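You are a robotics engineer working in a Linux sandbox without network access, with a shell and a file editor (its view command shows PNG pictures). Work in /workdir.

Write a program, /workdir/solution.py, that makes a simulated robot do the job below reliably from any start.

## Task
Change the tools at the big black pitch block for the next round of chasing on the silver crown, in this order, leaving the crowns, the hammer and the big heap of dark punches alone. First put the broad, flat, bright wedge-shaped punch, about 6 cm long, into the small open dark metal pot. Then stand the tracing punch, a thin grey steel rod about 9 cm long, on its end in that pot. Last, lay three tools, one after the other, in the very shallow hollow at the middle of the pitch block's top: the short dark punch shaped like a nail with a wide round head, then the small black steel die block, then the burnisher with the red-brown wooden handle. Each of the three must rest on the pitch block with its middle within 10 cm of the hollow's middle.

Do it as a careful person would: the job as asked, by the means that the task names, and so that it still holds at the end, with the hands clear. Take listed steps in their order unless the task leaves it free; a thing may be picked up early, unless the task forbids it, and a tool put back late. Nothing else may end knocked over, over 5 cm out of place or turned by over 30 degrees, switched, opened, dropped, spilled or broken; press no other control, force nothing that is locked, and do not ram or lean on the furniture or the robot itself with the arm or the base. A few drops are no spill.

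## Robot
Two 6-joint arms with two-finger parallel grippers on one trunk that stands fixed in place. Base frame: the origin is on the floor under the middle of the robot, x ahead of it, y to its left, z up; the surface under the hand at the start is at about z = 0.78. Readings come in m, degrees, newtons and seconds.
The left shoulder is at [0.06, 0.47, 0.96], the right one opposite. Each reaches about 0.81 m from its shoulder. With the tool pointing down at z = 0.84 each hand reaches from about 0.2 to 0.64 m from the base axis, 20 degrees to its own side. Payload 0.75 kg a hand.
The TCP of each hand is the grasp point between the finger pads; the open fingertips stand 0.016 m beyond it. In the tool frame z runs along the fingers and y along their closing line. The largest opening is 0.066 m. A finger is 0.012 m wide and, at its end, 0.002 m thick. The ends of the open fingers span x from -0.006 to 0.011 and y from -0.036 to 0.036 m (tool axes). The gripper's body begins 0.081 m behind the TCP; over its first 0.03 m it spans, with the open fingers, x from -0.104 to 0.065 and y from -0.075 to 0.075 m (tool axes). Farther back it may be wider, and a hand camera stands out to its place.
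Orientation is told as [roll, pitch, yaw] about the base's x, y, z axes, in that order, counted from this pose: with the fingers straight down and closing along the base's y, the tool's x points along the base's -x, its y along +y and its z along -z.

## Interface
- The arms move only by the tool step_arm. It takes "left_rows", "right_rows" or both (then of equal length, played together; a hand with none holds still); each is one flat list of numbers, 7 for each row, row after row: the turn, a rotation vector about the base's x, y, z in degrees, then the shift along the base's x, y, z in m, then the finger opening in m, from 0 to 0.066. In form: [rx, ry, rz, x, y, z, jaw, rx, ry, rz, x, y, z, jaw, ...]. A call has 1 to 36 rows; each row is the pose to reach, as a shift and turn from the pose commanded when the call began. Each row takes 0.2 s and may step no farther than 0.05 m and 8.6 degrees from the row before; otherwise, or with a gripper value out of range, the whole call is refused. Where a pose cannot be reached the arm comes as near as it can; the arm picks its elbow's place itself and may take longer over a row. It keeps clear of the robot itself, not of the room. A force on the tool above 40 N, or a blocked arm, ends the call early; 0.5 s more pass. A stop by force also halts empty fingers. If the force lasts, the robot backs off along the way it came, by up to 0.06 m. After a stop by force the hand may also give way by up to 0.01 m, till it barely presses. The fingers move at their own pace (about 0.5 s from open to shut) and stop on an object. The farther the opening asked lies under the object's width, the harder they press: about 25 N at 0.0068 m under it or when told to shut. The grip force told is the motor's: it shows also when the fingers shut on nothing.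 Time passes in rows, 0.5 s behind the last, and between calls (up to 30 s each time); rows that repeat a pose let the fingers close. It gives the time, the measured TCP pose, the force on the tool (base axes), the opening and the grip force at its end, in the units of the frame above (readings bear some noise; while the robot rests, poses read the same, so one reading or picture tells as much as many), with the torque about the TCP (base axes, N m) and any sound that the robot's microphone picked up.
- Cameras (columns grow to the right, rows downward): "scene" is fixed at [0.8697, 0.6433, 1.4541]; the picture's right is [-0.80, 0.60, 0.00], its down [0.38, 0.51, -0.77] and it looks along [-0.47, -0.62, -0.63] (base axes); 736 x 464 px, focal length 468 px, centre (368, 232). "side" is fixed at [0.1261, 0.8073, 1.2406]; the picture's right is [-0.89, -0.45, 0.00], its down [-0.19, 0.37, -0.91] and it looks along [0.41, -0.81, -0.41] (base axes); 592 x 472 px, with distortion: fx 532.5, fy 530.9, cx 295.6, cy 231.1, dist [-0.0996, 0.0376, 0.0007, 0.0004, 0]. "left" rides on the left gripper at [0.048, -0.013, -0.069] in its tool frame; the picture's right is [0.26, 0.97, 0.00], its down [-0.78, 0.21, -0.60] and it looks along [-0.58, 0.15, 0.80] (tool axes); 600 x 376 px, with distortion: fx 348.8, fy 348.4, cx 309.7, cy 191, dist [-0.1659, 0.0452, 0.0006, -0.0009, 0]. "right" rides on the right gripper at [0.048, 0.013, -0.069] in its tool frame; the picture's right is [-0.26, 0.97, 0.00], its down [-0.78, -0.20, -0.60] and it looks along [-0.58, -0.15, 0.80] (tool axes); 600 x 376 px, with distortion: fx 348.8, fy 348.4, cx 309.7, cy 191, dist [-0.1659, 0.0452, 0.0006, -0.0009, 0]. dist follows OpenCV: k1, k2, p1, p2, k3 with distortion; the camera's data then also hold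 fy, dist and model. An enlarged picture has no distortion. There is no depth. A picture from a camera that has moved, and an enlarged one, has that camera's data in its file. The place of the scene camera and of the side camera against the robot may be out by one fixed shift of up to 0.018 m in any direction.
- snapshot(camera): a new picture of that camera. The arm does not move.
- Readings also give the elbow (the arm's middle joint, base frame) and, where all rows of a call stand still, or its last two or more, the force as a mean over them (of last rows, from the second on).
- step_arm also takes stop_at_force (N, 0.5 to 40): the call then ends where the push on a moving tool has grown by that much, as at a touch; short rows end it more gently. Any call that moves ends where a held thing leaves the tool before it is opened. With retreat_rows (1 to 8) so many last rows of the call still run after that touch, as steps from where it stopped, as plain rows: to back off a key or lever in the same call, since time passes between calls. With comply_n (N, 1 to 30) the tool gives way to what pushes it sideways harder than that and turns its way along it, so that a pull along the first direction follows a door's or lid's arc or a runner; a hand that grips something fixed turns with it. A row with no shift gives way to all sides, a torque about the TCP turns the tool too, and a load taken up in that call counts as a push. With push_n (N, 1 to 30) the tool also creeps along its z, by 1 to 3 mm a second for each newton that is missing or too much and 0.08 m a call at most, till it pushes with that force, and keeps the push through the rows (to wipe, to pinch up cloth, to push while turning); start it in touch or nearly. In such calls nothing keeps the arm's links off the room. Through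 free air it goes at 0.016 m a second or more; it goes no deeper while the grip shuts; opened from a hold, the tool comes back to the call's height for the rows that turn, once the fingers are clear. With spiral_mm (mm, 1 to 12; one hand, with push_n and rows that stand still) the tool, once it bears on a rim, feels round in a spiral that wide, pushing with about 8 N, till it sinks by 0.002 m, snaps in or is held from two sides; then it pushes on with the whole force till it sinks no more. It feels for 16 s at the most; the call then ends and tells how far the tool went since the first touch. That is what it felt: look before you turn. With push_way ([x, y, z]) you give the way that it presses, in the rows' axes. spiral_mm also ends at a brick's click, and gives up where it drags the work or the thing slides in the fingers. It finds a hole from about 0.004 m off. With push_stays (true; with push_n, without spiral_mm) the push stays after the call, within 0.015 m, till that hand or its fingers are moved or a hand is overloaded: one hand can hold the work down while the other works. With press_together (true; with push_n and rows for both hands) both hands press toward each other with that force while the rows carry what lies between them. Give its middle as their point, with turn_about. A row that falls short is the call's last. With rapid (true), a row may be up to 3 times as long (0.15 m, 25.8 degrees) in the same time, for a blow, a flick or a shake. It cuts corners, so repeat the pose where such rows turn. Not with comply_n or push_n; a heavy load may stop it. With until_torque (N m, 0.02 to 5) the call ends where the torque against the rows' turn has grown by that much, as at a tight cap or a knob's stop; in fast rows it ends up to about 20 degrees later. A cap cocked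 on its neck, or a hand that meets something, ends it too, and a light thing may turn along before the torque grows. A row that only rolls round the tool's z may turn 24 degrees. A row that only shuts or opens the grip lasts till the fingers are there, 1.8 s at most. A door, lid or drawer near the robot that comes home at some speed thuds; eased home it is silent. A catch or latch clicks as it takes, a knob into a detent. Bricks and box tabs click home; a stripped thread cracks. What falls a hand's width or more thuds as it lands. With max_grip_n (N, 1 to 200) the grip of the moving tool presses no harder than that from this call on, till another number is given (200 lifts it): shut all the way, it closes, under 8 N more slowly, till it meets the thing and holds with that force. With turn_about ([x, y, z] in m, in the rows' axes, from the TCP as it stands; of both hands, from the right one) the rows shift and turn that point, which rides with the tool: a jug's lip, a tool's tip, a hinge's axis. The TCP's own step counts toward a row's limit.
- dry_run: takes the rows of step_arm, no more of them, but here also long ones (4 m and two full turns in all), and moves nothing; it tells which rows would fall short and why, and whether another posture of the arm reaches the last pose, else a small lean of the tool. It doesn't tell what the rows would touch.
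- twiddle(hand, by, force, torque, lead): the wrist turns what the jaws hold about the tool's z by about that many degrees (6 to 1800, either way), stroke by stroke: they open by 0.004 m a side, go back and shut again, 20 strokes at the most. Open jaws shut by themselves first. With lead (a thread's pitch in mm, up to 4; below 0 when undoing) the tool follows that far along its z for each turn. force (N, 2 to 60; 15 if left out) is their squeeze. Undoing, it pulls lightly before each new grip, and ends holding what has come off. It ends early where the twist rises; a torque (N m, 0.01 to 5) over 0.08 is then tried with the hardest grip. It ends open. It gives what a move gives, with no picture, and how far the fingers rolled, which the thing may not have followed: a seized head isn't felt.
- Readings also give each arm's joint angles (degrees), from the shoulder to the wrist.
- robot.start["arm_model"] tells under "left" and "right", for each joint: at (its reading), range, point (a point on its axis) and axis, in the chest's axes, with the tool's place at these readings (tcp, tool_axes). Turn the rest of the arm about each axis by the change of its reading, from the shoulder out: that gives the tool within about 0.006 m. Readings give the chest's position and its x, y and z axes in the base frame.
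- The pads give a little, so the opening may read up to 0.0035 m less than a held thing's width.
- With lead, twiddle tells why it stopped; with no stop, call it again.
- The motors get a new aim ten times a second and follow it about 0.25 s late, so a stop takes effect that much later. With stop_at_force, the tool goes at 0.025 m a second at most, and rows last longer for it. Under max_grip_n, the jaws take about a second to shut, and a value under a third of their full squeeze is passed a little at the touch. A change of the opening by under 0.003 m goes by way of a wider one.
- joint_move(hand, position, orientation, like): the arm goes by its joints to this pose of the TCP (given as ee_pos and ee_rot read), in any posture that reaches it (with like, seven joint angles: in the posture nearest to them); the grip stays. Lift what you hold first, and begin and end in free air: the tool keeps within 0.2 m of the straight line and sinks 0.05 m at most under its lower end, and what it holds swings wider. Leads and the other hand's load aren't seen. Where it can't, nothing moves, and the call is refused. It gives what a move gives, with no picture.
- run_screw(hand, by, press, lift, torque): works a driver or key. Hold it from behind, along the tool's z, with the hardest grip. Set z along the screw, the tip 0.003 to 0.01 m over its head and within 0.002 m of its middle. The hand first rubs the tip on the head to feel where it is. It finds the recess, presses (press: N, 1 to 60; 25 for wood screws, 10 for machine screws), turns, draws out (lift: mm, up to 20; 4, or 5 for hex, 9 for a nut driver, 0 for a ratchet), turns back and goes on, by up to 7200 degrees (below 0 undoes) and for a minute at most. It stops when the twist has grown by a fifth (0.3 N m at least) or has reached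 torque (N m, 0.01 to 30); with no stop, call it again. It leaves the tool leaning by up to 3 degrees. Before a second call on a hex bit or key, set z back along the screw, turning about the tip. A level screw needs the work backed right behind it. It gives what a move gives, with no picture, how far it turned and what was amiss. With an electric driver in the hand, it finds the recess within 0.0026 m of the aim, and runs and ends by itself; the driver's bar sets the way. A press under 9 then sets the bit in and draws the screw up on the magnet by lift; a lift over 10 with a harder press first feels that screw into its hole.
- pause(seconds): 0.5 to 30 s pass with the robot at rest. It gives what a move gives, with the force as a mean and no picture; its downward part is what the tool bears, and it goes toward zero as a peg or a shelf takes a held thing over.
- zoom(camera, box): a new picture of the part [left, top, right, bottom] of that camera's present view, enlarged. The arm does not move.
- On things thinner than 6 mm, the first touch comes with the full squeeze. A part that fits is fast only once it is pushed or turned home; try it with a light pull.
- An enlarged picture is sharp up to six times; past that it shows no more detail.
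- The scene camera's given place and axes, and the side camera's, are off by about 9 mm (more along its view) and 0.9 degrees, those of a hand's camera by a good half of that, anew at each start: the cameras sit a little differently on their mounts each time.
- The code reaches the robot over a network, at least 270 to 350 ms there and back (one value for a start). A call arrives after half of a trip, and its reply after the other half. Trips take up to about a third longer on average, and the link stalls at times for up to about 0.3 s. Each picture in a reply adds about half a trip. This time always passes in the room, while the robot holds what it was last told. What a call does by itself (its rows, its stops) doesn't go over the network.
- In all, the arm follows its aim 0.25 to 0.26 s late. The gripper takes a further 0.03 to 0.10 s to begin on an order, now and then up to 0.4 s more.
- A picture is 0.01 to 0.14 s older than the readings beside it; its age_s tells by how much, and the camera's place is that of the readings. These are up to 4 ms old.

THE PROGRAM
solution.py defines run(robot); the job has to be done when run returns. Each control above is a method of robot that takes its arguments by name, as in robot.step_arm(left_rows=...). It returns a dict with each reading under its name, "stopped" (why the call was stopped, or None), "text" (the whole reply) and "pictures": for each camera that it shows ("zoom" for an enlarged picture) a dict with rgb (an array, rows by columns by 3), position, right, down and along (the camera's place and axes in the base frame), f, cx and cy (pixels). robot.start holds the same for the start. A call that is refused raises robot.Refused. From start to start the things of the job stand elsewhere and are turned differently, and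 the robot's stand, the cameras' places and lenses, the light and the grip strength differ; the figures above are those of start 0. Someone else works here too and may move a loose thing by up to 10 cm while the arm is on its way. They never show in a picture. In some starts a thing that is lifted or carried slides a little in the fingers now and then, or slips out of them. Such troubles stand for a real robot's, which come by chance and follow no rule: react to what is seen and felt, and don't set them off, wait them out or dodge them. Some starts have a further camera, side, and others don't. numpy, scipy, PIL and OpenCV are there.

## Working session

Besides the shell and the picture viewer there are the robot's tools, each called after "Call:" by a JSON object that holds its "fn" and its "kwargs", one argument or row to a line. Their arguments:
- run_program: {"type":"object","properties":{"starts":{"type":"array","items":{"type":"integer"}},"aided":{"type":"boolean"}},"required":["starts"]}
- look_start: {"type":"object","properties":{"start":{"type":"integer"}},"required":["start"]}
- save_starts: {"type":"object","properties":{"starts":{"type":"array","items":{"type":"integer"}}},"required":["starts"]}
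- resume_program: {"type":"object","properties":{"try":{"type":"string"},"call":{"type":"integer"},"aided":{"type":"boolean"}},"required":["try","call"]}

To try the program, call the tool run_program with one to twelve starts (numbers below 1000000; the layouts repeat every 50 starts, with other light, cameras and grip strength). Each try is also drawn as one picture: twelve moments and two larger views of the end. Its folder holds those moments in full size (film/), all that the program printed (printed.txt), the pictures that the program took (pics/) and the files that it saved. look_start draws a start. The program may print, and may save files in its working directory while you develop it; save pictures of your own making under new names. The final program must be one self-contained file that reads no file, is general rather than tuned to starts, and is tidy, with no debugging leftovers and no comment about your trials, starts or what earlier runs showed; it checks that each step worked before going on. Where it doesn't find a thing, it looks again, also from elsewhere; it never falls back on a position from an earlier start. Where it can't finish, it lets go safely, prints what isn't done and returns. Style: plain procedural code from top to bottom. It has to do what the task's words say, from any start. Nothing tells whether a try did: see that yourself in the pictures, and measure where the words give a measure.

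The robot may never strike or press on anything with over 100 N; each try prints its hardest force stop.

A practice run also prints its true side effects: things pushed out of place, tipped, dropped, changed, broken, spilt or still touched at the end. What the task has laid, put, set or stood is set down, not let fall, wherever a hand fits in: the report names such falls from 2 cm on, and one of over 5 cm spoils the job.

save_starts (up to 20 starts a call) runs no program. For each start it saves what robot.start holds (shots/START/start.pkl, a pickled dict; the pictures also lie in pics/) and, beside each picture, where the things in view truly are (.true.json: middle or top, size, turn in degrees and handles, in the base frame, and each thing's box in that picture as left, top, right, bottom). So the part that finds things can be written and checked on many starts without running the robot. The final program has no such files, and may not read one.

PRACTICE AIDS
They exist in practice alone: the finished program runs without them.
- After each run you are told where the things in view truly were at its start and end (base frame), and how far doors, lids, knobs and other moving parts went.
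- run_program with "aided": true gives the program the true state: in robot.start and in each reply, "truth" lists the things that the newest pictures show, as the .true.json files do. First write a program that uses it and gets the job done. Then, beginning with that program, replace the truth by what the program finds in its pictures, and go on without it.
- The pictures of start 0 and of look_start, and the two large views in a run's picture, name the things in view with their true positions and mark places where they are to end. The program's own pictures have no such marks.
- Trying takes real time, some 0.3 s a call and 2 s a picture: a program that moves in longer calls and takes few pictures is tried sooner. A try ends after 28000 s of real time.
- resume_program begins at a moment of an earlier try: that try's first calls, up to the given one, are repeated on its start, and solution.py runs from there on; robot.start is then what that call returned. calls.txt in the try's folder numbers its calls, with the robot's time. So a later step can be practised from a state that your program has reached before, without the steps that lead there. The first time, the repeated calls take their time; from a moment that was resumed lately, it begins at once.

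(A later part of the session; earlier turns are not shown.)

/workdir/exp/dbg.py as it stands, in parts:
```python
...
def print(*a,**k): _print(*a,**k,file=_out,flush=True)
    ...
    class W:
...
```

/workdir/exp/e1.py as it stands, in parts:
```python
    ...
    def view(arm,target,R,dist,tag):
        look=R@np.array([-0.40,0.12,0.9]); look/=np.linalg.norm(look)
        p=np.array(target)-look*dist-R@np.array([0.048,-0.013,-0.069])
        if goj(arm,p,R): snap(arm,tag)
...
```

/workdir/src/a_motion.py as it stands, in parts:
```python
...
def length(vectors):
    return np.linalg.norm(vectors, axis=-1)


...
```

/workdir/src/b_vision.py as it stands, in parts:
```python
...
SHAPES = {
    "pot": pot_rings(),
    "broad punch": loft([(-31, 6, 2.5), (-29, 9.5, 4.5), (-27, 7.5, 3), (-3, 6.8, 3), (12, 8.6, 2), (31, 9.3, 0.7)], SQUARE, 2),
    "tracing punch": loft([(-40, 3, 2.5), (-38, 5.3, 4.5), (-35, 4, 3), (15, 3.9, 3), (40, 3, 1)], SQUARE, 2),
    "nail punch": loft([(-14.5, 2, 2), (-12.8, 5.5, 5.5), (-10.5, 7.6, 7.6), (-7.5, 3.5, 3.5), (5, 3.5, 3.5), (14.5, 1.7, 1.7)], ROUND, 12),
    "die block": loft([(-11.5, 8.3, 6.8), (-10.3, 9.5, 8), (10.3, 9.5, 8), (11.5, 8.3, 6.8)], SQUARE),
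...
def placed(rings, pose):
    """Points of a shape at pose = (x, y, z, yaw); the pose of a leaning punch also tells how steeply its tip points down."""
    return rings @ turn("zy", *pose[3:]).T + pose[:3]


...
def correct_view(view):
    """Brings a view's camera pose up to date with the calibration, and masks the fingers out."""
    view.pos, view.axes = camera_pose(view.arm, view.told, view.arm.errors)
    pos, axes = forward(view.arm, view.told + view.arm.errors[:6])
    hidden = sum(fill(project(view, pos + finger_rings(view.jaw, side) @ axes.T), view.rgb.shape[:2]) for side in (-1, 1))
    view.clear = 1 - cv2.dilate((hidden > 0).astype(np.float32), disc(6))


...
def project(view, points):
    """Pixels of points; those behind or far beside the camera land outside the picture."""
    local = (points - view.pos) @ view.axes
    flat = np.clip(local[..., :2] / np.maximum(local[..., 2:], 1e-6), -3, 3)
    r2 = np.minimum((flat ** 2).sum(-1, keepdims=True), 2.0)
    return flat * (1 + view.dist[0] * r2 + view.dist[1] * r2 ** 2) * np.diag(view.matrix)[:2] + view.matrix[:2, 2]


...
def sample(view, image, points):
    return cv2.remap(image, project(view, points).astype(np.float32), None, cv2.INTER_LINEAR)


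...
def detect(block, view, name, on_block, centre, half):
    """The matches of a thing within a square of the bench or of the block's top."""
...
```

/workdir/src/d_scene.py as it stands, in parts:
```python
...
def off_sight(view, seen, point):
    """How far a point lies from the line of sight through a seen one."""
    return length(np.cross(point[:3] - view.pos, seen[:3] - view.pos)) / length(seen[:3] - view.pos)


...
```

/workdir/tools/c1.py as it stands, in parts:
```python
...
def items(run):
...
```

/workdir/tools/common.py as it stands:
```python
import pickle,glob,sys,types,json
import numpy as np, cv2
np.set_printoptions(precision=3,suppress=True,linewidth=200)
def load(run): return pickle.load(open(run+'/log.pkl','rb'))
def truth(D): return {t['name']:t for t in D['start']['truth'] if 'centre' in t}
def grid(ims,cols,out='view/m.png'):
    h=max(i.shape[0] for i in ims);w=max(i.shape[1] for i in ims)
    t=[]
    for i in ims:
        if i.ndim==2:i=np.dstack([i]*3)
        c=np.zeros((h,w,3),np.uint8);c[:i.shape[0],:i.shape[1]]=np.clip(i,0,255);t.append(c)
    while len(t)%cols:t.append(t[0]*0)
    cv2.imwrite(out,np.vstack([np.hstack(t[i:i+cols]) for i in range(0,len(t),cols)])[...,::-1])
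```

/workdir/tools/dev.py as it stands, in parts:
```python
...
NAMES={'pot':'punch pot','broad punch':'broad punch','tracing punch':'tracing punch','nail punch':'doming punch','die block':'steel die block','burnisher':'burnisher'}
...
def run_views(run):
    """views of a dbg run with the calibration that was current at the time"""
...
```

```bash
cd /workdir && python - <<'EOF'
import sys;sys.path.insert(0,'tools')
from common import *
# any unexplained jumps of things in the logs?
for run in sorted(glob.glob('runs/0*')):
    try: D=load(run)
    except Exception as e: continue
    last={};out=[]
    for l in D['log']:
        T=l.get('truth') if l['kind']=='snap' else l.get('r',{}).get('truth')
        n=l.get('n') or l.get('tag')
        for t in T or []:
            if 'centre' not in t: continue
            c=np.array(t['centre'])
            if t['name'] in last and np.linalg.norm(c-last[t['name']][0])>.006 and abs(c[2]-last[t['name']][0][2])<.003 and c[2]<.858 and (t['name'] not in('tracing punch','broad punch') or c[2]>.85):
                out.append((t['name'],last[t['name']][1],n,((c-last[t['name']][0])*1000).round().tolist()))
            last[t['name']]=(c,n)
    print(run,out)
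EOF
```

```text
runs/003_start0 []
runs/003_start3 []
runs/003_start4 []
runs/004_start0 []
runs/004_start1 []
runs/004_start12 []
runs/004_start2 []
runs/004_start7 []
runs/004_start9 []
runs/009_start0 [('round punch', '1', '1', [9.0, -2.0, 2.0]), ('round punch', '1', '2', [-9.0, 2.0, -2.0]), ('round punch', '2', '2', [9.0, -2.0, 2.0]), ('liner punch', '2', '2', [7.0, -36.0, 0.0]), ('round punch', '2', '4', [-9.0, 2.0, -2.0]), ('round punch', '4', '4', [9.0, -2.0, 2.0]), ('liner punch', '2', '4', [-7.0, 36.0, 0.0])]
runs/010_start13 []
runs/010_start16 []
runs/010_start18 []
runs/010_start3 []
runs/010_start4 []
runs/010_start5 [('round punch', '1', '1', [46.0, 1.0, -1.0]), ('round punch', '1', '1', [46.0, 55.0, 2.0]), ('round punch', '2', '2', [9.0, -2.0, 2.0]), ('round punch', '2', '2', [74.0, 92.0, -2.0]), ('round punch', '2', '2', [-28.0, -91.0, 1.0]), ('round punch', '2', '4', [-55.0, 1.0, -1.0]), ('round punch', '4', '4', [9.0, -2.0, 2.0]), ('round punch', '4', '4', [92.0, 56.0, 1.0]), ('round punch', '4', '5', [-92.0, -56.0, -1.0]), ('round punch', '5', '5', [46.0, 1.0, -1.0]), ('liner punch', '5', '5', [7.0, -36.0, 0.0])]
runs/010_start52 []
runs/010_start9 []
runs/011_start0 [('round punch', '7', '7', [74.0, 92.0, -2.0]), ('round punch', '7', '9', [-83.0, -90.0, 0.0]), ('round punch', '9', '9', [9.0, -2.0, 2.0]), ('liner punch', '9', '9', [7.0, -36.0, 0.0]), ('round punch', '9', '14', [-9.0, 2.0, -2.0]), ('round punch', '14', '14', [9.0, -2.0, 2.0]), ('liner punch', '9', '14', [-7.0, 36.0, 0.0]), ('liner punch', '14', '14', [7.0, -36.0, 0.0]), ('round punch', '14', '14', [92.0, 56.0, 1.0]), ('round punch', '14', '16', [-92.0, -56.0, -1.0]), ('liner punch', '14', '16', [-7.0, 36.0, 0.0])]
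runs/012_start0 [('round punch', '7', '7', [74.0, 92.0, -2.0]), ('round punch', '7', 8, [-74.0, -92.0, 2.0]), ('round punch', 8, 8, [74.0, 92.0, -2.0]), ('liner punch', 8, 8, [7.0, -36.0, 0.0]), ('round punch', 8, '9', [-83.0, -90.0, 0.0]), ('round punch', '9', '9', [9.0, -2.0, 2.0]), ('liner punch', 8, '9', [-7.0, 36.0, 0.0]), ('liner punch', '9', '9', [7.0, -36.0, 0.0]), ('liner punch', '9', 12, [-7.0, 36.0, 0.0]), ('round punch', 12, 12, [92.0, 56.0, 1.0]), ('liner punch', 12, 12, [7.0, -36.0, 0.0]), ('round punch', 12, 12, [-45.0, -82.0, -1.0]), ('round punch', 12, 13, [-47.0, 26.0, 0.0]), ('liner punch', 12, 13, [-7.0, 36.0, 0.0]), ('liner punch', 13, 13, [7.0, -36.0, 0.0]), ('round punch', 13, 13, [92.0, 56.0, 1.0]), ('round punch', 13, 13, [-45.0, -82.0, -1.0]), ('round punch', 13, '14', [-56.0, 28.0, -2.0]), ('round punch', '14', '14', [9.0, -2.0, 2.0]), ('liner punch', 13, '14', [-7.0, 36.0, 0.0]), ('liner punch', '14', '14', [7.0, -36.0, 0.0]), ('round punch', '14', '14', [92.0, 56.0, 1.0]), ('round punch', 15, 15, [9.0, -2.0, 2.0]), ('liner punch', '14', 15, [-7.0, 36.0, 0.0]), ('liner punch', 156, 156, [-53.0, -115.0, 2.0]), ('liner punch', 156, 156, [60.0, 79.0, -2.0]), ('liner punch', 156, '157', [-7.0, 36.0, 0.0]), ('liner punch', '157', '157', [-53.0, -115.0, 2.0]), ('liner punch', '157', '157', [60.0, 79.0, -2.0]), ('liner punch', '157', 158, [-7.0, 36.0, 0.0]), ('liner punch', 158, 158, [7.0, -36.0, 0.0]), ('liner punch', 158, '159', [-7.0, 36.0, 0.0]), ('liner punch', '159', '159', [7.0, -36.0, 0.0]), ('liner punch', '159', 160, [-7.0, 36.0, 0.0]), ('liner punch', 160, 160, [7.0, -36.0, 0.0]), ('liner punch', 160, 160, [-60.0, -79.0, 2.0]), ('liner punch', 160, 161, [53.0, 115.0, -2.0]), ('liner punch', 161, 161, [7.0, -36.0, 0.0]), ('liner punch', 161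, 161, [-60.0, -79.0, 2.0]), ('liner punch', 161, 162, [53.0, 115.0, -2.0]), ('liner punch', 162, 162, [7.0, -36.0, 0.0]), ('liner punch', 162, 162, [-60.0, -79.0, 2.0]), ('liner punch', 162, 163, [53.0, 115.0, -2.0]), ('liner punch', 163, 163, [7.0, -36.0, 0.0]), ('liner punch', 163, 163, [-60.0, -79.0, 2.0]), ('liner punch', 163, 164, [53.0, 115.0, -2.0]), ('liner punch', 164, 164, [7.0, -36.0, 0.0]), ('liner punch', 164, 164, [-60.0, -79.0, 2.0]), ('liner punch', 164, 165, [53.0, 115.0, -2.0]), ('liner punch', 165, 165, [7.0, -36.0, 0.0]), ('liner punch', 165, 165, [-60.0, -79.0, 2.0]), ('liner punch', 165, 166, [53.0, 115.0, -2.0]), ('liner punch', 166, 166, [7.0, -36.0, 0.0]), ('liner punch', 166, 166, [-60.0, -79.0, 2.0]), ('liner punch', 166, 167, [53.0, 115.0, -2.0]), ('liner punch', 167, 167, [7.0, -36.0, 0.0]), ('liner punch', 167, 167, [-60.0, -79.0, 2.0]), ('liner punch', 167, 168, [53.0, 115.0, -2.0]), ('liner punch', 168, 168, [7.0, -36.0, 0.0]), ('liner punch', 168, 168, [-60.0, -79.0, 2.0]), ('liner punch', 168, 169, [53.0, 115.0, -2.0]), ('liner punch', 169, 169, [7.0, -36.0, 0.0]), ('liner punch', 169, 169, [-60.0, -79.0, 2.0]), ('liner punch', 169, 170, [53.0, 115.0, -2.0]), ('liner punch', 170, 170, [7.0, -36.0, 0.0])]
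runs/012_start1 [('round punch', '7', '14', [-83.0, -90.0, 0.0]), ('round punch', '14', '14', [9.0, -2.0, 2.0]), ('round punch', '14', '14', [-12.0, -59.0, 1.0]), ('round punch', '14', '14', [13.0, 4.0, -1.0]), ('round punch', '14', 15, [-10.0, 57.0, -2.0]), ('round punch', 15, 15, [9.0, -2.0, 2.0])]
runs/013_start2 [('round punch', '7', 12, [83.0, 90.0, 0.0]), ('round punch', '14', 161, [-120.0, -170.0, -2.0]), ('round punch', 161, 161, [102.0, 206.0, -1.0]), ('round punch', 161, '162', [-102.0, -206.0, 1.0]), ('round punch', '162', '162', [102.0, 206.0, -1.0]), ('round punch', 163, 163, [-102.0, -206.0, 1.0]), ('round punch', 163, 163, [120.0, 170.0, 2.0]), ('round punch', '164', '164', [-102.0, -206.0, 1.0]), ('round punch', '164', '164', [120.0, 170.0, 2.0]), ('round punch', '164', 165, [-120.0, -170.0, -2.0]), ('round punch', 165, 165, [102.0, 206.0, -1.0]), ('round punch', 165, 166, [-102.0, -206.0, 1.0]), ('round punch', 166, 166, [102.0, 206.0, -1.0]), ('round punch', 166, 167, [-102.0, -206.0, 1.0]), ('round punch', 167, 167, [102.0, 206.0, -1.0]), ('round punch', 167, 168, [-102.0, -206.0, 1.0]), ('round punch', 168, 168, [102.0, 206.0, -1.0]), ('round punch', 168, 169, [-102.0, -206.0, 1.0]), ('round punch', 169, 169, [102.0, 206.0, -1.0]), ('round punch', 169, 170, [-102.0, -206.0, 1.0]), ('round punch', 170, 170, [102.0, 206.0, -1.0]), ('round punch', 170, 171, [-102.0, -206.0, 1.0]), ('round punch', 171, 171, [102.0, 206.0, -1.0]), ('round punch', 171, 172, [-102.0, -206.0, 1.0]), ('round punch', 172, 172, [102.0, 206.0, -1.0]), ('round punch', 172, 173, [-102.0, -206.0, 1.0]), ('round punch', 173, 173, [102.0, 206.0, -1.0]), ('round punch', 173, 174, [-102.0, -206.0, 1.0]), ('round punch', 174, 174, [102.0, 206.0, -1.0])]
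runs/013_start3 [('round punch', 8, 8, [9.0, -2.0, 2.0]), ('round punch', 8, 8, [74.0, 92.0, -2.0]), ('round punch', 8, '9', [-74.0, -92.0, 2.0]), ('round punch', 12, 12, [92.0, 56.0, 1.0]), ('round punch', 12, 13, [-92.0, -56.0, -1.0]), ('round punch', 13, 13, [92.0, 56.0, 1.0]), ('liner punch', 13, 13, [6.0, -36.0, 0.0]), ('liner punch', 13, 13, [-38.0, -28.0, 0.0]), ('round punch', 13, '14', [-92.0, -56.0, -1.0]), ('liner punch', 13, '14', [32.0, 64.0, 0.0]), ('round punch', '14', '14', [92.0, 56.0, 1.0]), ('liner punch', '14', '14', [6.0, -36.0, 0.0]), ('liner punch', '14', '14', [-38.0, -28.0, 0.0]), ('round punch', '14', 165, [-92.0, -56.0, -1.0]), ('liner punch', '14', 165, [32.0, 64.0, 0.0]), ('round punch', 165, 165, [92.0, 56.0, 1.0]), ('round punch', 165, '166', [-92.0, -56.0, -1.0]), ('round punch', '166', '166', [92.0, 56.0, 1.0]), ('round punch', '166', 167, [-92.0, -56.0, -1.0]), ('round punch', 167, 167, [92.0, 56.0, 1.0]), ('round punch', '168', '168', [-74.0, -92.0, 2.0]), ('round punch', '168', 169, [74.0, 92.0, -2.0]), ('round punch', 169, 169, [-74.0, -92.0, 2.0]), ('round punch', 169, 169, [92.0, 56.0, 1.0]), ('round punch', 170, 170, [-74.0, -92.0, 2.0]), ('round punch', 170, 170, [92.0, 56.0, 1.0]), ('round punch', 171, 171, [-74.0, -92.0, 2.0]), ('round punch', 171, 171, [92.0, 56.0, 1.0]), ('round punch', 172, 172, [-74.0, -92.0, 2.0]), ('round punch', 172, 172, [92.0, 56.0, 1.0]), ('round punch', 173, 173, [-74.0, -92.0, 2.0]), ('round punch', 173, 173, [92.0, 56.0, 1.0]), ('round punch', 174, 174, [-74.0, -92.0, 2.0]), ('round punch', 174, 174, [92.0, 56.0, 1.0]), ('round punch', 175, 175, [-74.0, -92.0, 2.0]), ('round punch', 175, 175, [92.0, 56.0, 1.0]), ('round punch', 176, 176, [-74.0, -92.0, 2.0]), ('round punch', 176, 176, [92.0, 56.0, 1.0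]), ('round punch', 177, 177, [-74.0, -92.0, 2.0]), ('round punch', 177, 177, [92.0, 56.0, 1.0]), ('round punch', 178, 178, [-74.0, -92.0, 2.0]), ('round punch', 178, 178, [92.0, 56.0, 1.0])]
runs/013_start4 [('round punch', '14', '14', [9.0, -2.0, 2.0]), ('round punch', '14', '14', [92.0, 56.0, 1.0]), ('liner punch', '14', 169, [-35.0, -105.0, 1.0])]
runs/013_start5 [('liner punch', 1, 1, [-1.0, -33.0, 2.0]), ('liner punch', 1, 1, [22.0, 51.0, -2.0]), ('liner punch', 1, 2, [-21.0, -18.0, 0.0]), ('liner punch', 2, 2, [-1.0, -33.0, 2.0]), ('liner punch', 2, 2, [22.0, 51.0, -2.0]), ('liner punch', 2, 3, [-21.0, -18.0, 0.0]), ('liner punch', 3, 3, [-1.0, -33.0, 2.0]), ('liner punch', 3, 3, [22.0, 51.0, -2.0]), ('round punch', 6, 6, [9.0, -2.0, 2.0]), ('liner punch', 3, 6, [31.0, 64.0, 0.0]), ('round punch', 6, 6, [46.0, 1.0, -1.0]), ('round punch', 6, '7', [-55.0, 1.0, -1.0]), ('round punch', '7', '7', [9.0, -2.0, 2.0]), ('round punch', '7', '7', [46.0, 1.0, -1.0]), ('round punch', '7', 8, [-55.0, 1.0, -1.0]), ('round punch', 8, 8, [9.0, -2.0, 2.0]), ('round punch', 8, 8, [46.0, 1.0, -1.0]), ('liner punch', 8, 8, [7.0, -36.0, 0.0]), ('round punch', 8, '9', [-55.0, 1.0, -1.0]), ('round punch', '9', '9', [9.0, -2.0, 2.0]), ('liner punch', 8, '9', [-7.0, 36.0, 0.0]), ('round punch', '9', '9', [74.0, 92.0, -2.0]), ('round punch', '9', '9', [-28.0, -91.0, 1.0]), ('round punch', '9', 12, [-46.0, -1.0, 1.0]), ('round punch', 12, 12, [92.0, 56.0, 1.0]), ('round punch', 12, 12, [-46.0, -55.0, -2.0]), ('liner punch', 12, 12, [7.0, -36.0, 0.0]), ('round punch', 12, 13, [-46.0, -1.0, 1.0]), ('liner punch', 12, 13, [-7.0, 36.0, 0.0]), ('round punch', 13, 13, [92.0, 56.0, 1.0]), ('round punch', 13, 13, [-46.0, -55.0, -2.0]), ('liner punch', 13, 13, [7.0, -36.0, 0.0]), ('round punch', 13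, '14', [-55.0, 1.0, -1.0]), ('round punch', '14', '14', [9.0, -2.0, 2.0]), ('liner punch', 13, '14', [-7.0, 36.0, 0.0]), ('round punch', '14', '14', [92.0, 56.0, 1.0]), ('round punch', '14', '14', [-46.0, -55.0, -2.0]), ('round punch', '14', 15, [-55.0, 1.0, -1.0]), ('round punch', 15, 15, [9.0, -2.0, 2.0]), ('round punch', 15, 15, [46.0, 1.0, -1.0]), ('round punch', 15, '16', [-46.0, -1.0, 1.0]), ('round punch', '16', '16', [46.0, 1.0, -1.0]), ('liner punch', '16', '16', [7.0, -36.0, 0.0])]
runs/013_start6 [('round punch', 8, 8, [9.0, -2.0, 2.0]), ('round punch', 8, 8, [74.0, 92.0, -2.0]), ('round punch', 8, '9', [-83.0, -90.0, 0.0]), ('round punch', '9', '9', [9.0, -2.0, 2.0]), ('round punch', '9', '9', [74.0, 92.0, -2.0]), ('round punch', 12, 12, [-83.0, -90.0, 0.0]), ('round punch', 12, 12, [9.0, -2.0, 2.0]), ('round punch', 12, 13, [-9.0, 2.0, -2.0]), ('round punch', 13, 13, [83.0, 90.0, 0.0]), ('round punch', 13, 13, [-74.0, -92.0, 2.0]), ('round punch', 13, 13, [92.0, 56.0, 1.0]), ('round punch', '14', '14', [83.0, 90.0, 0.0]), ('round punch', '14', '14', [-74.0, -92.0, 2.0]), ('round punch', '14', '14', [92.0, 56.0, 1.0]), ('round punch', '14', '14', [-46.0, -55.0, -2.0]), ('doming punch', 119, 120, [-3.0, -5.0, 2.0]), ('round punch', '14', 168, [28.0, 91.0, -1.0]), ('round punch', 168, 168, [-83.0, -90.0, 0.0]), ('round punch', 168, 168, [9.0, -2.0, 2.0]), ('round punch', 168, 168, [92.0, 56.0, 1.0]), ('round punch', '169', '169', [-83.0, -90.0, 0.0]), ('round punch', '169', '169', [9.0, -2.0, 2.0]), ('round punch', '169', '169', [92.0, 56.0, 1.0]), ('round punch', 170, 170, [-83.0, -90.0, 0.0]), ('round punch', 170, 170, [9.0, -2.0, 2.0]), ('round punch', 170, 170, [92.0, 56.0, 1.0]), ('round punch', '171', '171', [-83.0, -90.0, 0.0]), ('round punch', '171', '171',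 [9.0, -2.0, 2.0]), ('round punch', '171', '171', [92.0, 56.0, 1.0]), ('round punch', 172, 172, [-83.0, -90.0, 0.0]), ('round punch', 172, 172, [9.0, -2.0, 2.0]), ('round punch', 172, 172, [92.0, 56.0, 1.0]), ('round punch', 173, 173, [-83.0, -90.0, 0.0]), ('round punch', 173, 173, [9.0, -2.0, 2.0]), ('round punch', 173, 173, [92.0, 56.0, 1.0]), ('round punch', 174, 174, [-83.0, -90.0, 0.0]), ('round punch', 174, 174, [9.0, -2.0, 2.0]), ('round punch', 174, 174, [92.0, 56.0, 1.0]), ('round punch', 175, 175, [-83.0, -90.0, 0.0]), ('round punch', 175, 175, [9.0, -2.0, 2.0]), ('round punch', 175, 175, [92.0, 56.0, 1.0]), ('round punch', 176, 176, [-83.0, -90.0, 0.0]), ('round punch', 176, 176, [9.0, -2.0, 2.0]), ('round punch', 176, 176, [92.0, 56.0, 1.0]), ('round punch', 177, 177, [-83.0, -90.0, 0.0]), ('round punch', 177, 177, [9.0, -2.0, 2.0]), ('round punch', 177, 177, [92.0, 56.0, 1.0]), ('round punch', 178, 178, [-83.0, -90.0, 0.0]), ('round punch', 178, 178, [9.0, -2.0, 2.0]), ('round punch', 178, 178, [92.0, 56.0, 1.0]), ('round punch', 179, 179, [-83.0, -90.0, 0.0]), ('round punch', 179, 179, [9.0, -2.0, 2.0]), ('round punch', 179, 179, [92.0, 56.0, 1.0]), ('round punch', 180, 180, [-83.0, -90.0, 0.0]), ('round punch', 180, 180, [9.0, -2.0, 2.0]), ('round punch', 180, 180, [92.0, 56.0, 1.0]), ('round punch', 181, 181, [-83.0, -90.0, 0.0]), ('round punch', 181, 181, [9.0, -2.0, 2.0]), ('round punch', 181, 181, [92.0, 56.0, 1.0]), ('round punch', 182, 182, [-83.0, -90.0, 0.0]), ('round punch', 182, 182, [9.0, -2.0, 2.0]), ('round punch', 182, 182, [92.0, 56.0, 1.0])]
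runs/013_start7 [('round punch', 6, 6, [9.0, -2.0, 2.0]), ('round punch', 6, 6, [74.0, 92.0, -2.0]), ('liner punch', 6, 6, [-31.0, -64.0, 0.0]), ('round punch', 6, '7', [-83.0, -90.0, 0.0]), ('round punch', '7', '7', [9.0, -2.0, 2.0]), ('liner punch', 6, '7', [31.0, 64.0, 0.0]), ('round punch', '7', '7', [74.0, 92.0, -2.0]), ('liner punch', '7', '7', [-31.0, -64.0, 0.0]), ('round punch', '7', 8, [-83.0, -90.0, 0.0]), ('round punch', 8, 8, [9.0, -2.0, 2.0]), ('liner punch', '7', 8, [31.0, 64.0, 0.0]), ('round punch', 8, '9', [-9.0, 2.0, -2.0]), ('round punch', '9', '9', [9.0, -2.0, 2.0]), ('liner punch', '9', '9', [-52.0, -82.0, 0.0]), ('round punch', '9', 12, [-9.0, 2.0, -2.0]), ('round punch', 12, 12, [9.0, -2.0, 2.0]), ('liner punch', '9', 12, [52.0, 82.0, 0.0]), ('round punch', 12, 12, [74.0, 92.0, -2.0]), ('liner punch', 12, 12, [-31.0, -64.0, 0.0]), ('liner punch', 12, 12, [38.0, 28.0, 0.0]), ('round punch', 12, 13, [-83.0, -90.0, 0.0]), ('round punch', 13, 13, [9.0, -2.0, 2.0]), ('liner punch', 12, 13, [-7.0, 36.0, 0.0]), ('round punch', 13, 13, [74.0, 92.0, -2.0]), ('liner punch', 13, 13, [-31.0, -64.0, 0.0]), ('liner punch', 13, 13, [38.0, 28.0, 0.0]), ('round punch', 13, '14', [-83.0, -90.0, 0.0]), ('round punch', '14', '14', [9.0, -2.0, 2.0]), ('liner punch', 13, '14', [-7.0, 36.0, 0.0]), ('round punch', '14', '14', [74.0, 92.0, -2.0]), ('liner punch', '14', '14', [-31.0, -64.0, 0.0]), ('liner punch', '14', '14', [38.0, 28.0, 0.0]), ('round punch', '14', 15, [-83.0, -90.0, 0.0]), ('round punch', 15, 15, [9.0, -2.0, 2.0]), ('liner punch', '14', 15, [-7.0, 36.0, 0.0]), ('liner punch', 15, 15, [-52.0, -82.0, 0.0]), ('liner punch', 15, 15, [21.0, 18.0, 0.0]), ('round punch', 15, '16', [-9.0, 2.0, -2.0]), ('round punch', '16', '16', [9.0, -2.0, 2.0]), ('liner punch',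 15, '16', [31.0, 64.0, 0.0]), ('liner punch', '16', '16', [-52.0, -82.0, 0.0]), ('liner punch', '16', '16', [21.0, 18.0, 0.0]), ('round punch', '16', 126, [74.0, 92.0, -2.0]), ('round punch', '127', 130, [-83.0, -90.0, 0.0]), ('round punch', 130, 130, [9.0, -2.0, 2.0]), ('liner punch', '16', 130, [31.0, 64.0, 0.0]), ('round punch', 130, 130, [74.0, 92.0, -2.0]), ('liner punch', 130, 130, [7.0, -36.0, 0.0]), ('liner punch', 130, 130, [-38.0, -28.0, 0.0]), ('round punch', 130, '131', [-83.0, -90.0, 0.0]), ('round punch', '131', '131', [9.0, -2.0, 2.0]), ('liner punch', 130, '131', [31.0, 64.0, 0.0]), ('round punch', '131', '131', [74.0, 92.0, -2.0]), ('liner punch', '131', '131', [7.0, -36.0, 0.0]), ('liner punch', '131', '131', [-38.0, -28.0, 0.0]), ('liner punch', '131', 134, [-21.0, -18.0, 0.0]), ('liner punch', 134, 134, [21.0, 18.0, 0.0]), ('round punch', '131', 134, [-83.0, -90.0, 0.0]), ('round punch', 134, 134, [9.0, -2.0, 2.0]), ('liner punch', 134, 134, [-22.0, -51.0, 2.0]), ('round punch', 134, 134, [1.0, -55.0, 0.0]), ('liner punch', 134, 134, [53.0, 115.0, -2.0]), ('liner punch', 134, '135', [-52.0, -82.0, 0.0]), ('liner punch', '135', '135', [21.0, 18.0, 0.0]), ('round punch', 134, '135', [-10.0, 57.0, -2.0]), ('liner punch', '135', '135', [-22.0, -51.0, 2.0]), ('liner punch', '135', 136, [1.0, 33.0, -2.0])]
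runs/013_start8 [('round punch', 6, 6, [9.0, -2.0, 2.0]), ('round punch', 6, '7', [-9.0, 2.0, -2.0]), ('round punch', '7', '7', [9.0, -2.0, 2.0]), ('round punch', '7', '7', [74.0, 92.0, -2.0]), ('round punch', '7', 8, [-83.0, -90.0, 0.0]), ('round punch', 8, 8, [9.0, -2.0, 2.0]), ('round punch', 8, 8, [74.0, 92.0, -2.0]), ('liner punch', 8, 8, [-31.0, -64.0, 0.0]), ('round punch', 8, '9', [-83.0, -90.0, 0.0]), ('round punch', '9', '9', [9.0, -2.0, 2.0]), ('liner punch', 8, '9', [31.0, 64.0, 0.0]), ('liner punch', '9', '9', [-31.0, -64.0, 0.0]), ('round punch', '9', 12, [-9.0, 2.0, -2.0]), ('round punch', 12, 12, [9.0, -2.0, 2.0]), ('liner punch', '9', 12, [31.0, 64.0, 0.0]), ('liner punch', 12, 12, [-31.0, -64.0, 0.0]), ('round punch', 12, 12, [1.0, -55.0, 0.0]), ('round punch', 12, 13, [-10.0, 57.0, -2.0]), ('round punch', 13, 13, [9.0, -2.0, 2.0]), ('liner punch', 12, 13, [31.0, 64.0, 0.0]), ('liner punch', 13, 13, [-31.0, -64.0, 0.0]), ('round punch', 13, 13, [1.0, -55.0, 0.0]), ('round punch', 13, '14', [-10.0, 57.0, -2.0]), ('round punch', '14', '14', [9.0, -2.0, 2.0]), ('liner punch', 13, '14', [31.0, 64.0, 0.0]), ('liner punch', '14', '14', [-31.0, -64.0, 0.0]), ('round punch', '14', '14', [-12.0, -59.0, 1.0]), ('round punch', 15, 15, [9.0, -2.0, 2.0]), ('liner punch', '14', 15, [31.0, 64.0, 0.0]), ('round punch', 15, '16', [-9.0, 2.0, -2.0]), ('round punch', '16', '16', [9.0, -2.0, 2.0]), ('round punch', '16', 133, [-9.0, 2.0, -2.0]), ('round punch', 133, 133, [9.0, -2.0, 2.0]), ('round punch', 133, '134', [-9.0, 2.0, -2.0]), ('round punch', '134', '134', [9.0, -2.0, 2.0]), ('round punch', '134', '134', [74.0, 92.0, -2.0]), ('liner punch', '134', 135, [-52.0, -82.0, 0.0]), ('round punch', '134', 135, [-83.0, -90.0, 0.0]), ('liner punch', 135, 135, [21.0, 18.0, 0.0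]), ('liner punch', 135, 135, [-22.0, -51.0, 2.0]), ('round punch', 135, 135, [9.0, -2.0, 2.0]), ('liner punch', 135, '136', [1.0, 33.0, -2.0]), ('round punch', 135, '136', [-9.0, 2.0, -2.0]), ('liner punch', '136', '136', [21.0, 18.0, 0.0]), ('liner punch', '136', '136', [-22.0, -51.0, 2.0]), ('round punch', '136', '136', [9.0, -2.0, 2.0]), ('round punch', '136', 137, [-9.0, 2.0, -2.0]), ('round punch', 137, 137, [9.0, -2.0, 2.0]), ('liner punch', '136', 137, [1.0, 33.0, -2.0]), ('liner punch', 137, 137, [21.0, 18.0, 0.0]), ('liner punch', 137, 137, [31.0, 64.0, 0.0]), ('round punch', 137, 137, [1.0, -55.0, 0.0]), ('round punch', 137, '138', [-10.0, 57.0, -2.0]), ('round punch', '138', '138', [9.0, -2.0, 2.0]), ('liner punch', 137, '138', [-52.0, -82.0, 0.0]), ('liner punch', '138', '138', [21.0, 18.0, 0.0]), ('liner punch', '138', '138', [31.0, 64.0, 0.0])]
runs/013_start9 []
runs/014_start2 []
runs/014_start9 []
runs/015_start2 [('round punch', '7', 12, [83.0, 90.0, 0.0]), ('punch pot', 110, 111, [7.0, -9.0, 0.0]), ('punch pot', 111, 112, [2.0, -6.0, 0.0])]
runs/015_start9 []
runs/016_start0 [('round punch', '7', '7', [74.0, 92.0, -2.0]), ('round punch', '7', 8, [-74.0, -92.0, 2.0]), ('round punch', 8, 8, [74.0, 92.0, -2.0]), ('liner punch', 8, 8, [7.0, -36.0, 0.0]), ('round punch', 8, '9', [-83.0, -90.0, 0.0]), ('round punch', '9', '9', [9.0, -2.0, 2.0]), ('liner punch', 8, '9', [-7.0, 36.0, 0.0]), ('liner punch', '9', '9', [7.0, -36.0, 0.0]), ('liner punch', '9', 12, [-7.0, 36.0, 0.0]), ('round punch', 12, 12, [92.0, 56.0, 1.0]), ('liner punch', 12, 12, [7.0, -36.0, 0.0]), ('round punch', 12, 12, [-45.0, -82.0, -1.0]), ('round punch', 12, 13, [-47.0, 26.0, 0.0]), ('liner punch', 12, 13, [-7.0, 36.0, 0.0]), ('liner punch', 13, 13, [7.0, -36.0, 0.0]), ('round punch',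 13, 13, [92.0, 56.0, 1.0]), ('round punch', 13, 13, [-45.0, -82.0, -1.0]), ('round punch', 13, '14', [-56.0, 28.0, -2.0]), ('round punch', '14', '14', [9.0, -2.0, 2.0]), ('liner punch', 13, '14', [-7.0, 36.0, 0.0]), ('liner punch', '14', '14', [7.0, -36.0, 0.0]), ('round punch', '14', '14', [92.0, 56.0, 1.0]), ('round punch', 15, 15, [9.0, -2.0, 2.0]), ('liner punch', '14', 15, [-7.0, 36.0, 0.0])]
runs/016_start2 []
runs/016_start9 [('round punch', '14', '14', [9.0, -2.0, 2.0])]
runs/017_start2 [('punch pot', 112, 113, [2.0, -19.0, 0.0])]
runs/017_start7 [('round punch', 6, 6, [9.0, -2.0, 2.0]), ('round punch', 6, 6, [74.0, 92.0, -2.0]), ('liner punch', 6, 6, [-31.0, -64.0, 0.0]), ('round punch', 6, '7', [-83.0, -90.0, 0.0]), ('round punch', '7', '7', [9.0, -2.0, 2.0]), ('liner punch', 6, '7', [31.0, 64.0, 0.0]), ('round punch', '7', '7', [74.0, 92.0, -2.0]), ('liner punch', '7', '7', [-31.0, -64.0, 0.0]), ('round punch', '7', 8, [-83.0, -90.0, 0.0]), ('round punch', 8, 8, [9.0, -2.0, 2.0]), ('liner punch', '7', 8, [31.0, 64.0, 0.0]), ('round punch', 8, '9', [-9.0, 2.0, -2.0]), ('round punch', '9', '9', [9.0, -2.0, 2.0]), ('liner punch', '9', '9', [-52.0, -82.0, 0.0]), ('round punch', '9', 12, [-9.0, 2.0, -2.0]), ('round punch', 12, 12, [9.0, -2.0, 2.0]), ('liner punch', '9', 12, [52.0, 82.0, 0.0]), ('round punch', 12, 12, [74.0, 92.0, -2.0]), ('liner punch', 12, 12, [-31.0, -64.0, 0.0]), ('liner punch', 12, 12, [38.0, 28.0, 0.0]), ('round punch', 12, 13, [-83.0, -90.0, 0.0]), ('round punch', 13, 13, [9.0, -2.0, 2.0]), ('liner punch', 12, 13, [-7.0, 36.0, 0.0]), ('round punch', 13, 13, [74.0, 92.0, -2.0]), ('liner punch', 13, 13, [-31.0, -64.0, 0.0]), ('liner punch', 13, 13, [38.0, 28.0, 0.0]), ('round punch', 13, '14', [-83.0, -90.0, 0.0]), ('round punch', '14', '14',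 [9.0, -2.0, 2.0]), ('liner punch', 13, '14', [-7.0, 36.0, 0.0]), ('round punch', '14', '14', [74.0, 92.0, -2.0]), ('liner punch', '14', '14', [-31.0, -64.0, 0.0]), ('liner punch', '14', '14', [38.0, 28.0, 0.0]), ('round punch', '14', 15, [-83.0, -90.0, 0.0]), ('round punch', 15, 15, [9.0, -2.0, 2.0]), ('liner punch', '14', 15, [-7.0, 36.0, 0.0]), ('liner punch', 15, 15, [-52.0, -82.0, 0.0]), ('liner punch', 15, 15, [21.0, 18.0, 0.0]), ('round punch', 15, '16', [-9.0, 2.0, -2.0]), ('round punch', '16', '16', [9.0, -2.0, 2.0]), ('liner punch', 15, '16', [31.0, 64.0, 0.0]), ('liner punch', '16', '16', [-52.0, -82.0, 0.0]), ('liner punch', '16', '16', [21.0, 18.0, 0.0]), ('round punch', '16', 104, [-9.0, 2.0, -2.0]), ('round punch', 104, 104, [9.0, -2.0, 2.0]), ('liner punch', '16', 104, [31.0, 64.0, 0.0]), ('round punch', 104, 104, [74.0, 92.0, -2.0]), ('liner punch', 104, 104, [-31.0, -64.0, 0.0]), ('round punch', 104, '105', [-83.0, -90.0, 0.0]), ('round punch', '105', '105', [9.0, -2.0, 2.0]), ('liner punch', 104, '105', [31.0, 64.0, 0.0]), ('round punch', '105', '105', [74.0, 92.0, -2.0]), ('liner punch', '105', '105', [-31.0, -64.0, 0.0]), ('liner punch', '105', 112, [-21.0, -18.0, 0.0]), ('round punch', '105', 114, [-83.0, -90.0, 0.0]), ('liner punch', 114, 114, [21.0, 18.0, 0.0]), ('round punch', 114, 114, [9.0, -2.0, 2.0]), ('liner punch', 114, 114, [-22.0, -51.0, 2.0]), ('liner punch', 114, 114, [53.0, 115.0, -2.0]), ('round punch', 114, 114, [1.0, -55.0, 0.0]), ('liner punch', 114, '115', [-52.0, -82.0, 0.0]), ('round punch', 114, '115', [-10.0, 57.0, -2.0]), ('liner punch', '115', '115', [21.0, 18.0, 0.0]), ('round punch', '115', '115', [9.0, -2.0, 2.0]), ('round punch', '115', '115', [-12.0, -59.0, 1.0])]
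runs/017_start9 []
```

```bash
cd /workdir
cat > tools/c2.py <<'EOF'
exec(open('tools/dev.py').read())
cv2.setNumThreads(1)
old_cue=cue
def v1(view,name,ob): return -np.log(view.rgb.mean(-1)+8)/.7
def bg(view,r):
    g=np.log(view.rgb.mean(-1)+8)
    k=cv2.getStructuringElement(cv2.MORPH_RECT,(r,r))
    return cv2.morphologyEx(g,cv2.MORPH_CLOSE,k)-g
def v2(view,name,ob): return np.minimum(bg(view,45),.6)/.5
def v3(view,name,ob):
    g=np.log(view.rgb.mean(-1)+8);return np.clip(cv2.GaussianBlur(g,(0,0),14)-g,-.15,.3)/.35
def v4(view,name,ob):
    g=np.log(view.rgb.mean(-1)+8);return (cv2.GaussianBlur(g,(0,0),20)-g)/.6
def v5(view,name,ob):
    g=view.rgb.mean(-1)+8;b=cv2.GaussianBlur(cv2.dilate(g,np.ones((41,41))),(0,0),10)
    return -np.clip(g/b,.45,1)/.45
CUES=dict(old=old_cue,v1=v1,v2=v2,v3=v3,v5=v5)
def one(run):
    global cue
    V,block,D=run_views(run);R=[]
    final={}
    for k,v in V.items():
        if k>42 and v.arm.name not in final: final[v.arm.name]=v.arm
    T0={t['name']:t for t in D['start']['truth'] if 'centre' in t}
    for k,v in V.items():
        if v.arm.name!='left' or v.arm.held: continue
        if k<=42:
            v.arm.errors,v.arm.camera_pos=final['left'].errors,final['left'].camera_pos;correct_view(v)
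        T0.update(v.truth)
        for n in('nail punch','die block'):
            t=T0.get(NAMES[n])
            if not t: continue
            c=np.array(t['centre']);px=project(v,c)
            vis=c[2]<.8 and 20<px[0]<580 and 20<px[1]<356 and sample(v,v.clear,placed(SHAPES[n],np.r_[c,t['yaw']])).mean()>.95 and length(c-v.pos)<.45
            for cn,fn in CUES.items():
                cue=fn
                if k>42 and vis:
                    M=detect(block,v,n,False,c,.02);m=[m for m in M if off_sight(v,m.pose,c)<.01]
                    R.append((n,cn,'narrow',run,k,max([x.score for x in m],default=0),0,(m[0].pose[3]-t['yaw']+180)%360-180 if m else 0))
                if 24<k<=42 or (k>100 and vis):
                    M=detect(block,v,n,False,(.55,.4),.27);m=[m for m in M if off_sight(v,m.pose,c)<.012]
                    if vis: R.append((n,cn,'wide',run,k,*max([(x.score,x.alone) for x in m],default=(0,0)),0))
                    for m in M:
                        if m.seen>.85 and min(off_sight(v,m.pose,np.array(T0[NAMES[o]]['centre'])) for o in('nail punch','die block') if NAMES[o] in T0)>.025: R.append((n,cn,'false',run,k,m.score,m.alone,m.pose[:2].round(2).tolist()))
    return R
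if __name__=='__main__':
    import multiprocessing as mp
    with mp.Pool(2) as p: R=sum(p.map(one,'012_start0 012_start1 013_start2 013_start3 013_start4 013_start6 013_start7 013_start8 013_start9'.split()),[])
    pickle.dump(R,open('R.pkl','wb'));np.set_printoptions(precision=2)
    for n in('nail punch','die block'):
        for cn in CUES:
            A=np.array([r[5] for r in R if r[:3]==(n,cn,'narrow')]);Y=np.array([r[7] for r in R if r[:3]==(n,cn,'narrow')]);W=np.array([r[5:7] for r in R if r[:3]==(n,cn,'wide')]);F=sorted([r for r in R if r[:3]==(n,cn,'false')],key=lambda r:-min(r[5],r[6]+.05))
            if n=='die block': Y=(Y+45)%90-45
            print(n,cn,'narrow',len(A),np.percentile(A,[0,5,20,50]),'yaw',np.percentile(abs(Y),[50,90,100]),'wide',len(W),np.percentile(W[:,0],[5,20,50]),np.percentile(W[:,1],[5,20,50]),'false',[(round(r[5],2),round(r[6],2)) for r in F[:5]])
EOF
time python tools/c2.py 2>&1 | sed 's/np.float64//g'
```

```text
nail punch old narrow 36 [0.   0.26 0.53 0.71] yaw [  1.22   4.46 162.42] wide 79 [0.   0.59 0.77] [0.   0.58 0.75] false [((0.63), 0.58), ((0.64), 0.53), ((0.7), 0.53), ((0.63), 0.52), ((0.57), 0.54)]
nail punch v1 narrow 36 [0.   0.67 0.78 0.83] yaw [ 0.67  3.63 73.62] wide 79 [0.   0.   0.84] [0.   0.   0.85] false [((0.7), 0.66), ((0.66), 0.72), ((0.7), 0.61), ((0.71), 0.59), ((0.66), 0.59)]
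nail punch v2 narrow 36 [0.   0.58 0.72 0.8 ] yaw [0.75 3.02 5.19] wide 79 [0.   0.   0.79] [0.   0.   0.81] false [((0.77), 0.82), ((0.74), 0.81), ((0.74), 0.74), ((0.73), 0.8), ((0.72), 0.71)]
nail punch v3 narrow 36 [0.   0.   0.77 0.83] yaw [0.67 2.06 4.63] wide 79 [0.   0.   0.79] [0.   0.   0.81] false [((0.72), 0.72), ((0.71), 0.66), ((0.73), 0.65), ((0.72), 0.65), ((0.68), 0.69)]
nail punch v5 narrow 36 [0.   0.42 0.7  0.76] yaw [0.95 2.23 3.92] wide 79 [0.   0.69 0.8 ] [0.   0.73 0.8 ] false [((0.66), 0.62), ((0.64), 0.62), ((0.63), 0.59), ((0.63), 0.59), ((0.63), 0.56)]
die block old narrow 26 [0.56 0.63 0.81 0.83] yaw [ 1.57  4.16 12.83] wide 53 [0.65 0.8  0.84] [0.69 0.84 0.87] false [((0.66), 0.62), ((0.66), 0.64), ((0.6), 0.62), ((0.66), 0.54), ((0.69), 0.52)]
die block v1 narrow 26 [0.75 0.76 0.8  0.83] yaw [0.88 2.71 3.98] wide 53 [0.64 0.79 0.82] [0.75 0.85 0.87] false [((0.7), 0.69), ((0.66), 0.62), ((0.63), 0.58), ((0.61), 0.58), ((0.61), 0.59)]
die block v2 narrow 26 [0.78 0.8  0.83 0.86] yaw [1.47 5.01 9.6 ] wide 53 [0.76 0.83 0.86] [0.8  0.87 0.89] false [((0.74), 0.71), ((0.72), 0.8), ((0.68), 0.71), ((0.67), 0.64), ((0.66), 0.72)]
die block v3 narrow 26 [0.72 0.75 0.81 0.85] yaw [1.   3.27 5.41] wide 53 [0.71 0.82 0.85] [0.77 0.83 0.88] false [((0.7), 0.7), ((0.68), 0.69), ((0.74), 0.63), ((0.66), 0.7), ((0.66), 0.68)]
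die block v5 narrow 26 [0.75 0.78 0.83 0.84] yaw [1.63 3.72 4.01] wide 53 [0.71 0.81 0.84] [0.76 0.84 0.88] false [((0.81), 0.66), ((0.67), 0.66), ((0.67), 0.72), ((0.67), 0.64), ((0.66), 0.61)]
real	5m7.298s
user	9m39.868s
sys	0m12.562s
```

```bash
cd /workdir && python - <<'EOF'
exec(open('tools/dev.py').read())
R=pickle.load(open('R.pkl','rb'))
bad=[r for r in R if r[0]=='nail punch' and r[1]=='v1' and r[2]!='false' and r[5]<.66]
fal=sorted([r for r in R if r[1]=='v1' and r[2]=='false'],key=lambda r:-min(r[5],r[6]+.05))[:6]
print([(r[2][0],r[3][-1],r[4],round(r[5],2)) for r in bad]);print([(r[0][:4],r[3][-1],r[4],round(r[5],2),r[7]) for r in fal])
ims=[];cache={}
for r in bad[::2][:9]+fal[:3]:
    if r[3] not in cache: cache={r[3]:run_views(r[3])}
    V,b,D=cache[r[3]];v=V[r[4]];im=np.ascontiguousarray(v.rgb.astype(np.uint8))
    c=v.truth.get('doming punch',{}).get('centre',[0,0,0]) if r[2]!='false' else r[7]+[.785]
    cv2.circle(im,tuple(project(v,np.array(c)).astype(int).tolist()),30,(255,0,0) if r[2]!='false' else (0,0,255),1);cv2.putText(im,'%s %s %d'%(r[2],r[3][-1],r[4]),(5,18),0,.6,(255,255,0),2);ims.append(cv2.resize(im,None,fx=.75,fy=.75,interpolation=cv2.INTER_AREA))
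grid(ims,3)
EOF
```

```text
[('w', '1', 31, 0), ('w', '1', 34, 0), ('w', '1', 36, 0), ('w', '1', 104, 0), ('w', '1', 106, 0), ('w', '1', 108, 0), ('n', '1', 114, np.float64(0.6)), ('w', '1', 114, np.float64(0.62)), ('w', '2', 107, 0), ('w', '4', 31, 0), ('w', '4', 34, 0), ('w', '4', 36, 0), ('w', '4', 109, 0), ('w', '6', 111, 0), ('w', '8', 25, 0), ('w', '8', 29, 0), ('w', '8', 31, 0), ('w', '8', 34, 0), ('w', '8', 36, 0), ('w', '8', 104, 0), ('w', '8', 106, 0), ('w', '8', 109, 0), ('w', '8', 111, 0), ('w', '8', 113, 0), ('n', '8', 119, 0), ('w', '8', 119, 0)]
[('nail', '8', 106, np.float64(0.7), [0.53, 0.34]), ('die ', '0', 131, np.float64(0.7), [0.27, 0.12]), ('nail', '2', 105, np.float64(0.66), [0.29, 0.24]), ('nail', '6', 111, np.float64(0.7), [0.81, 0.32]), ('die ', '6', 29, np.float64(0.66), [0.68, 0.37]), ('nail', '6', 107, np.float64(0.71), [0.44, 0.23])]
```

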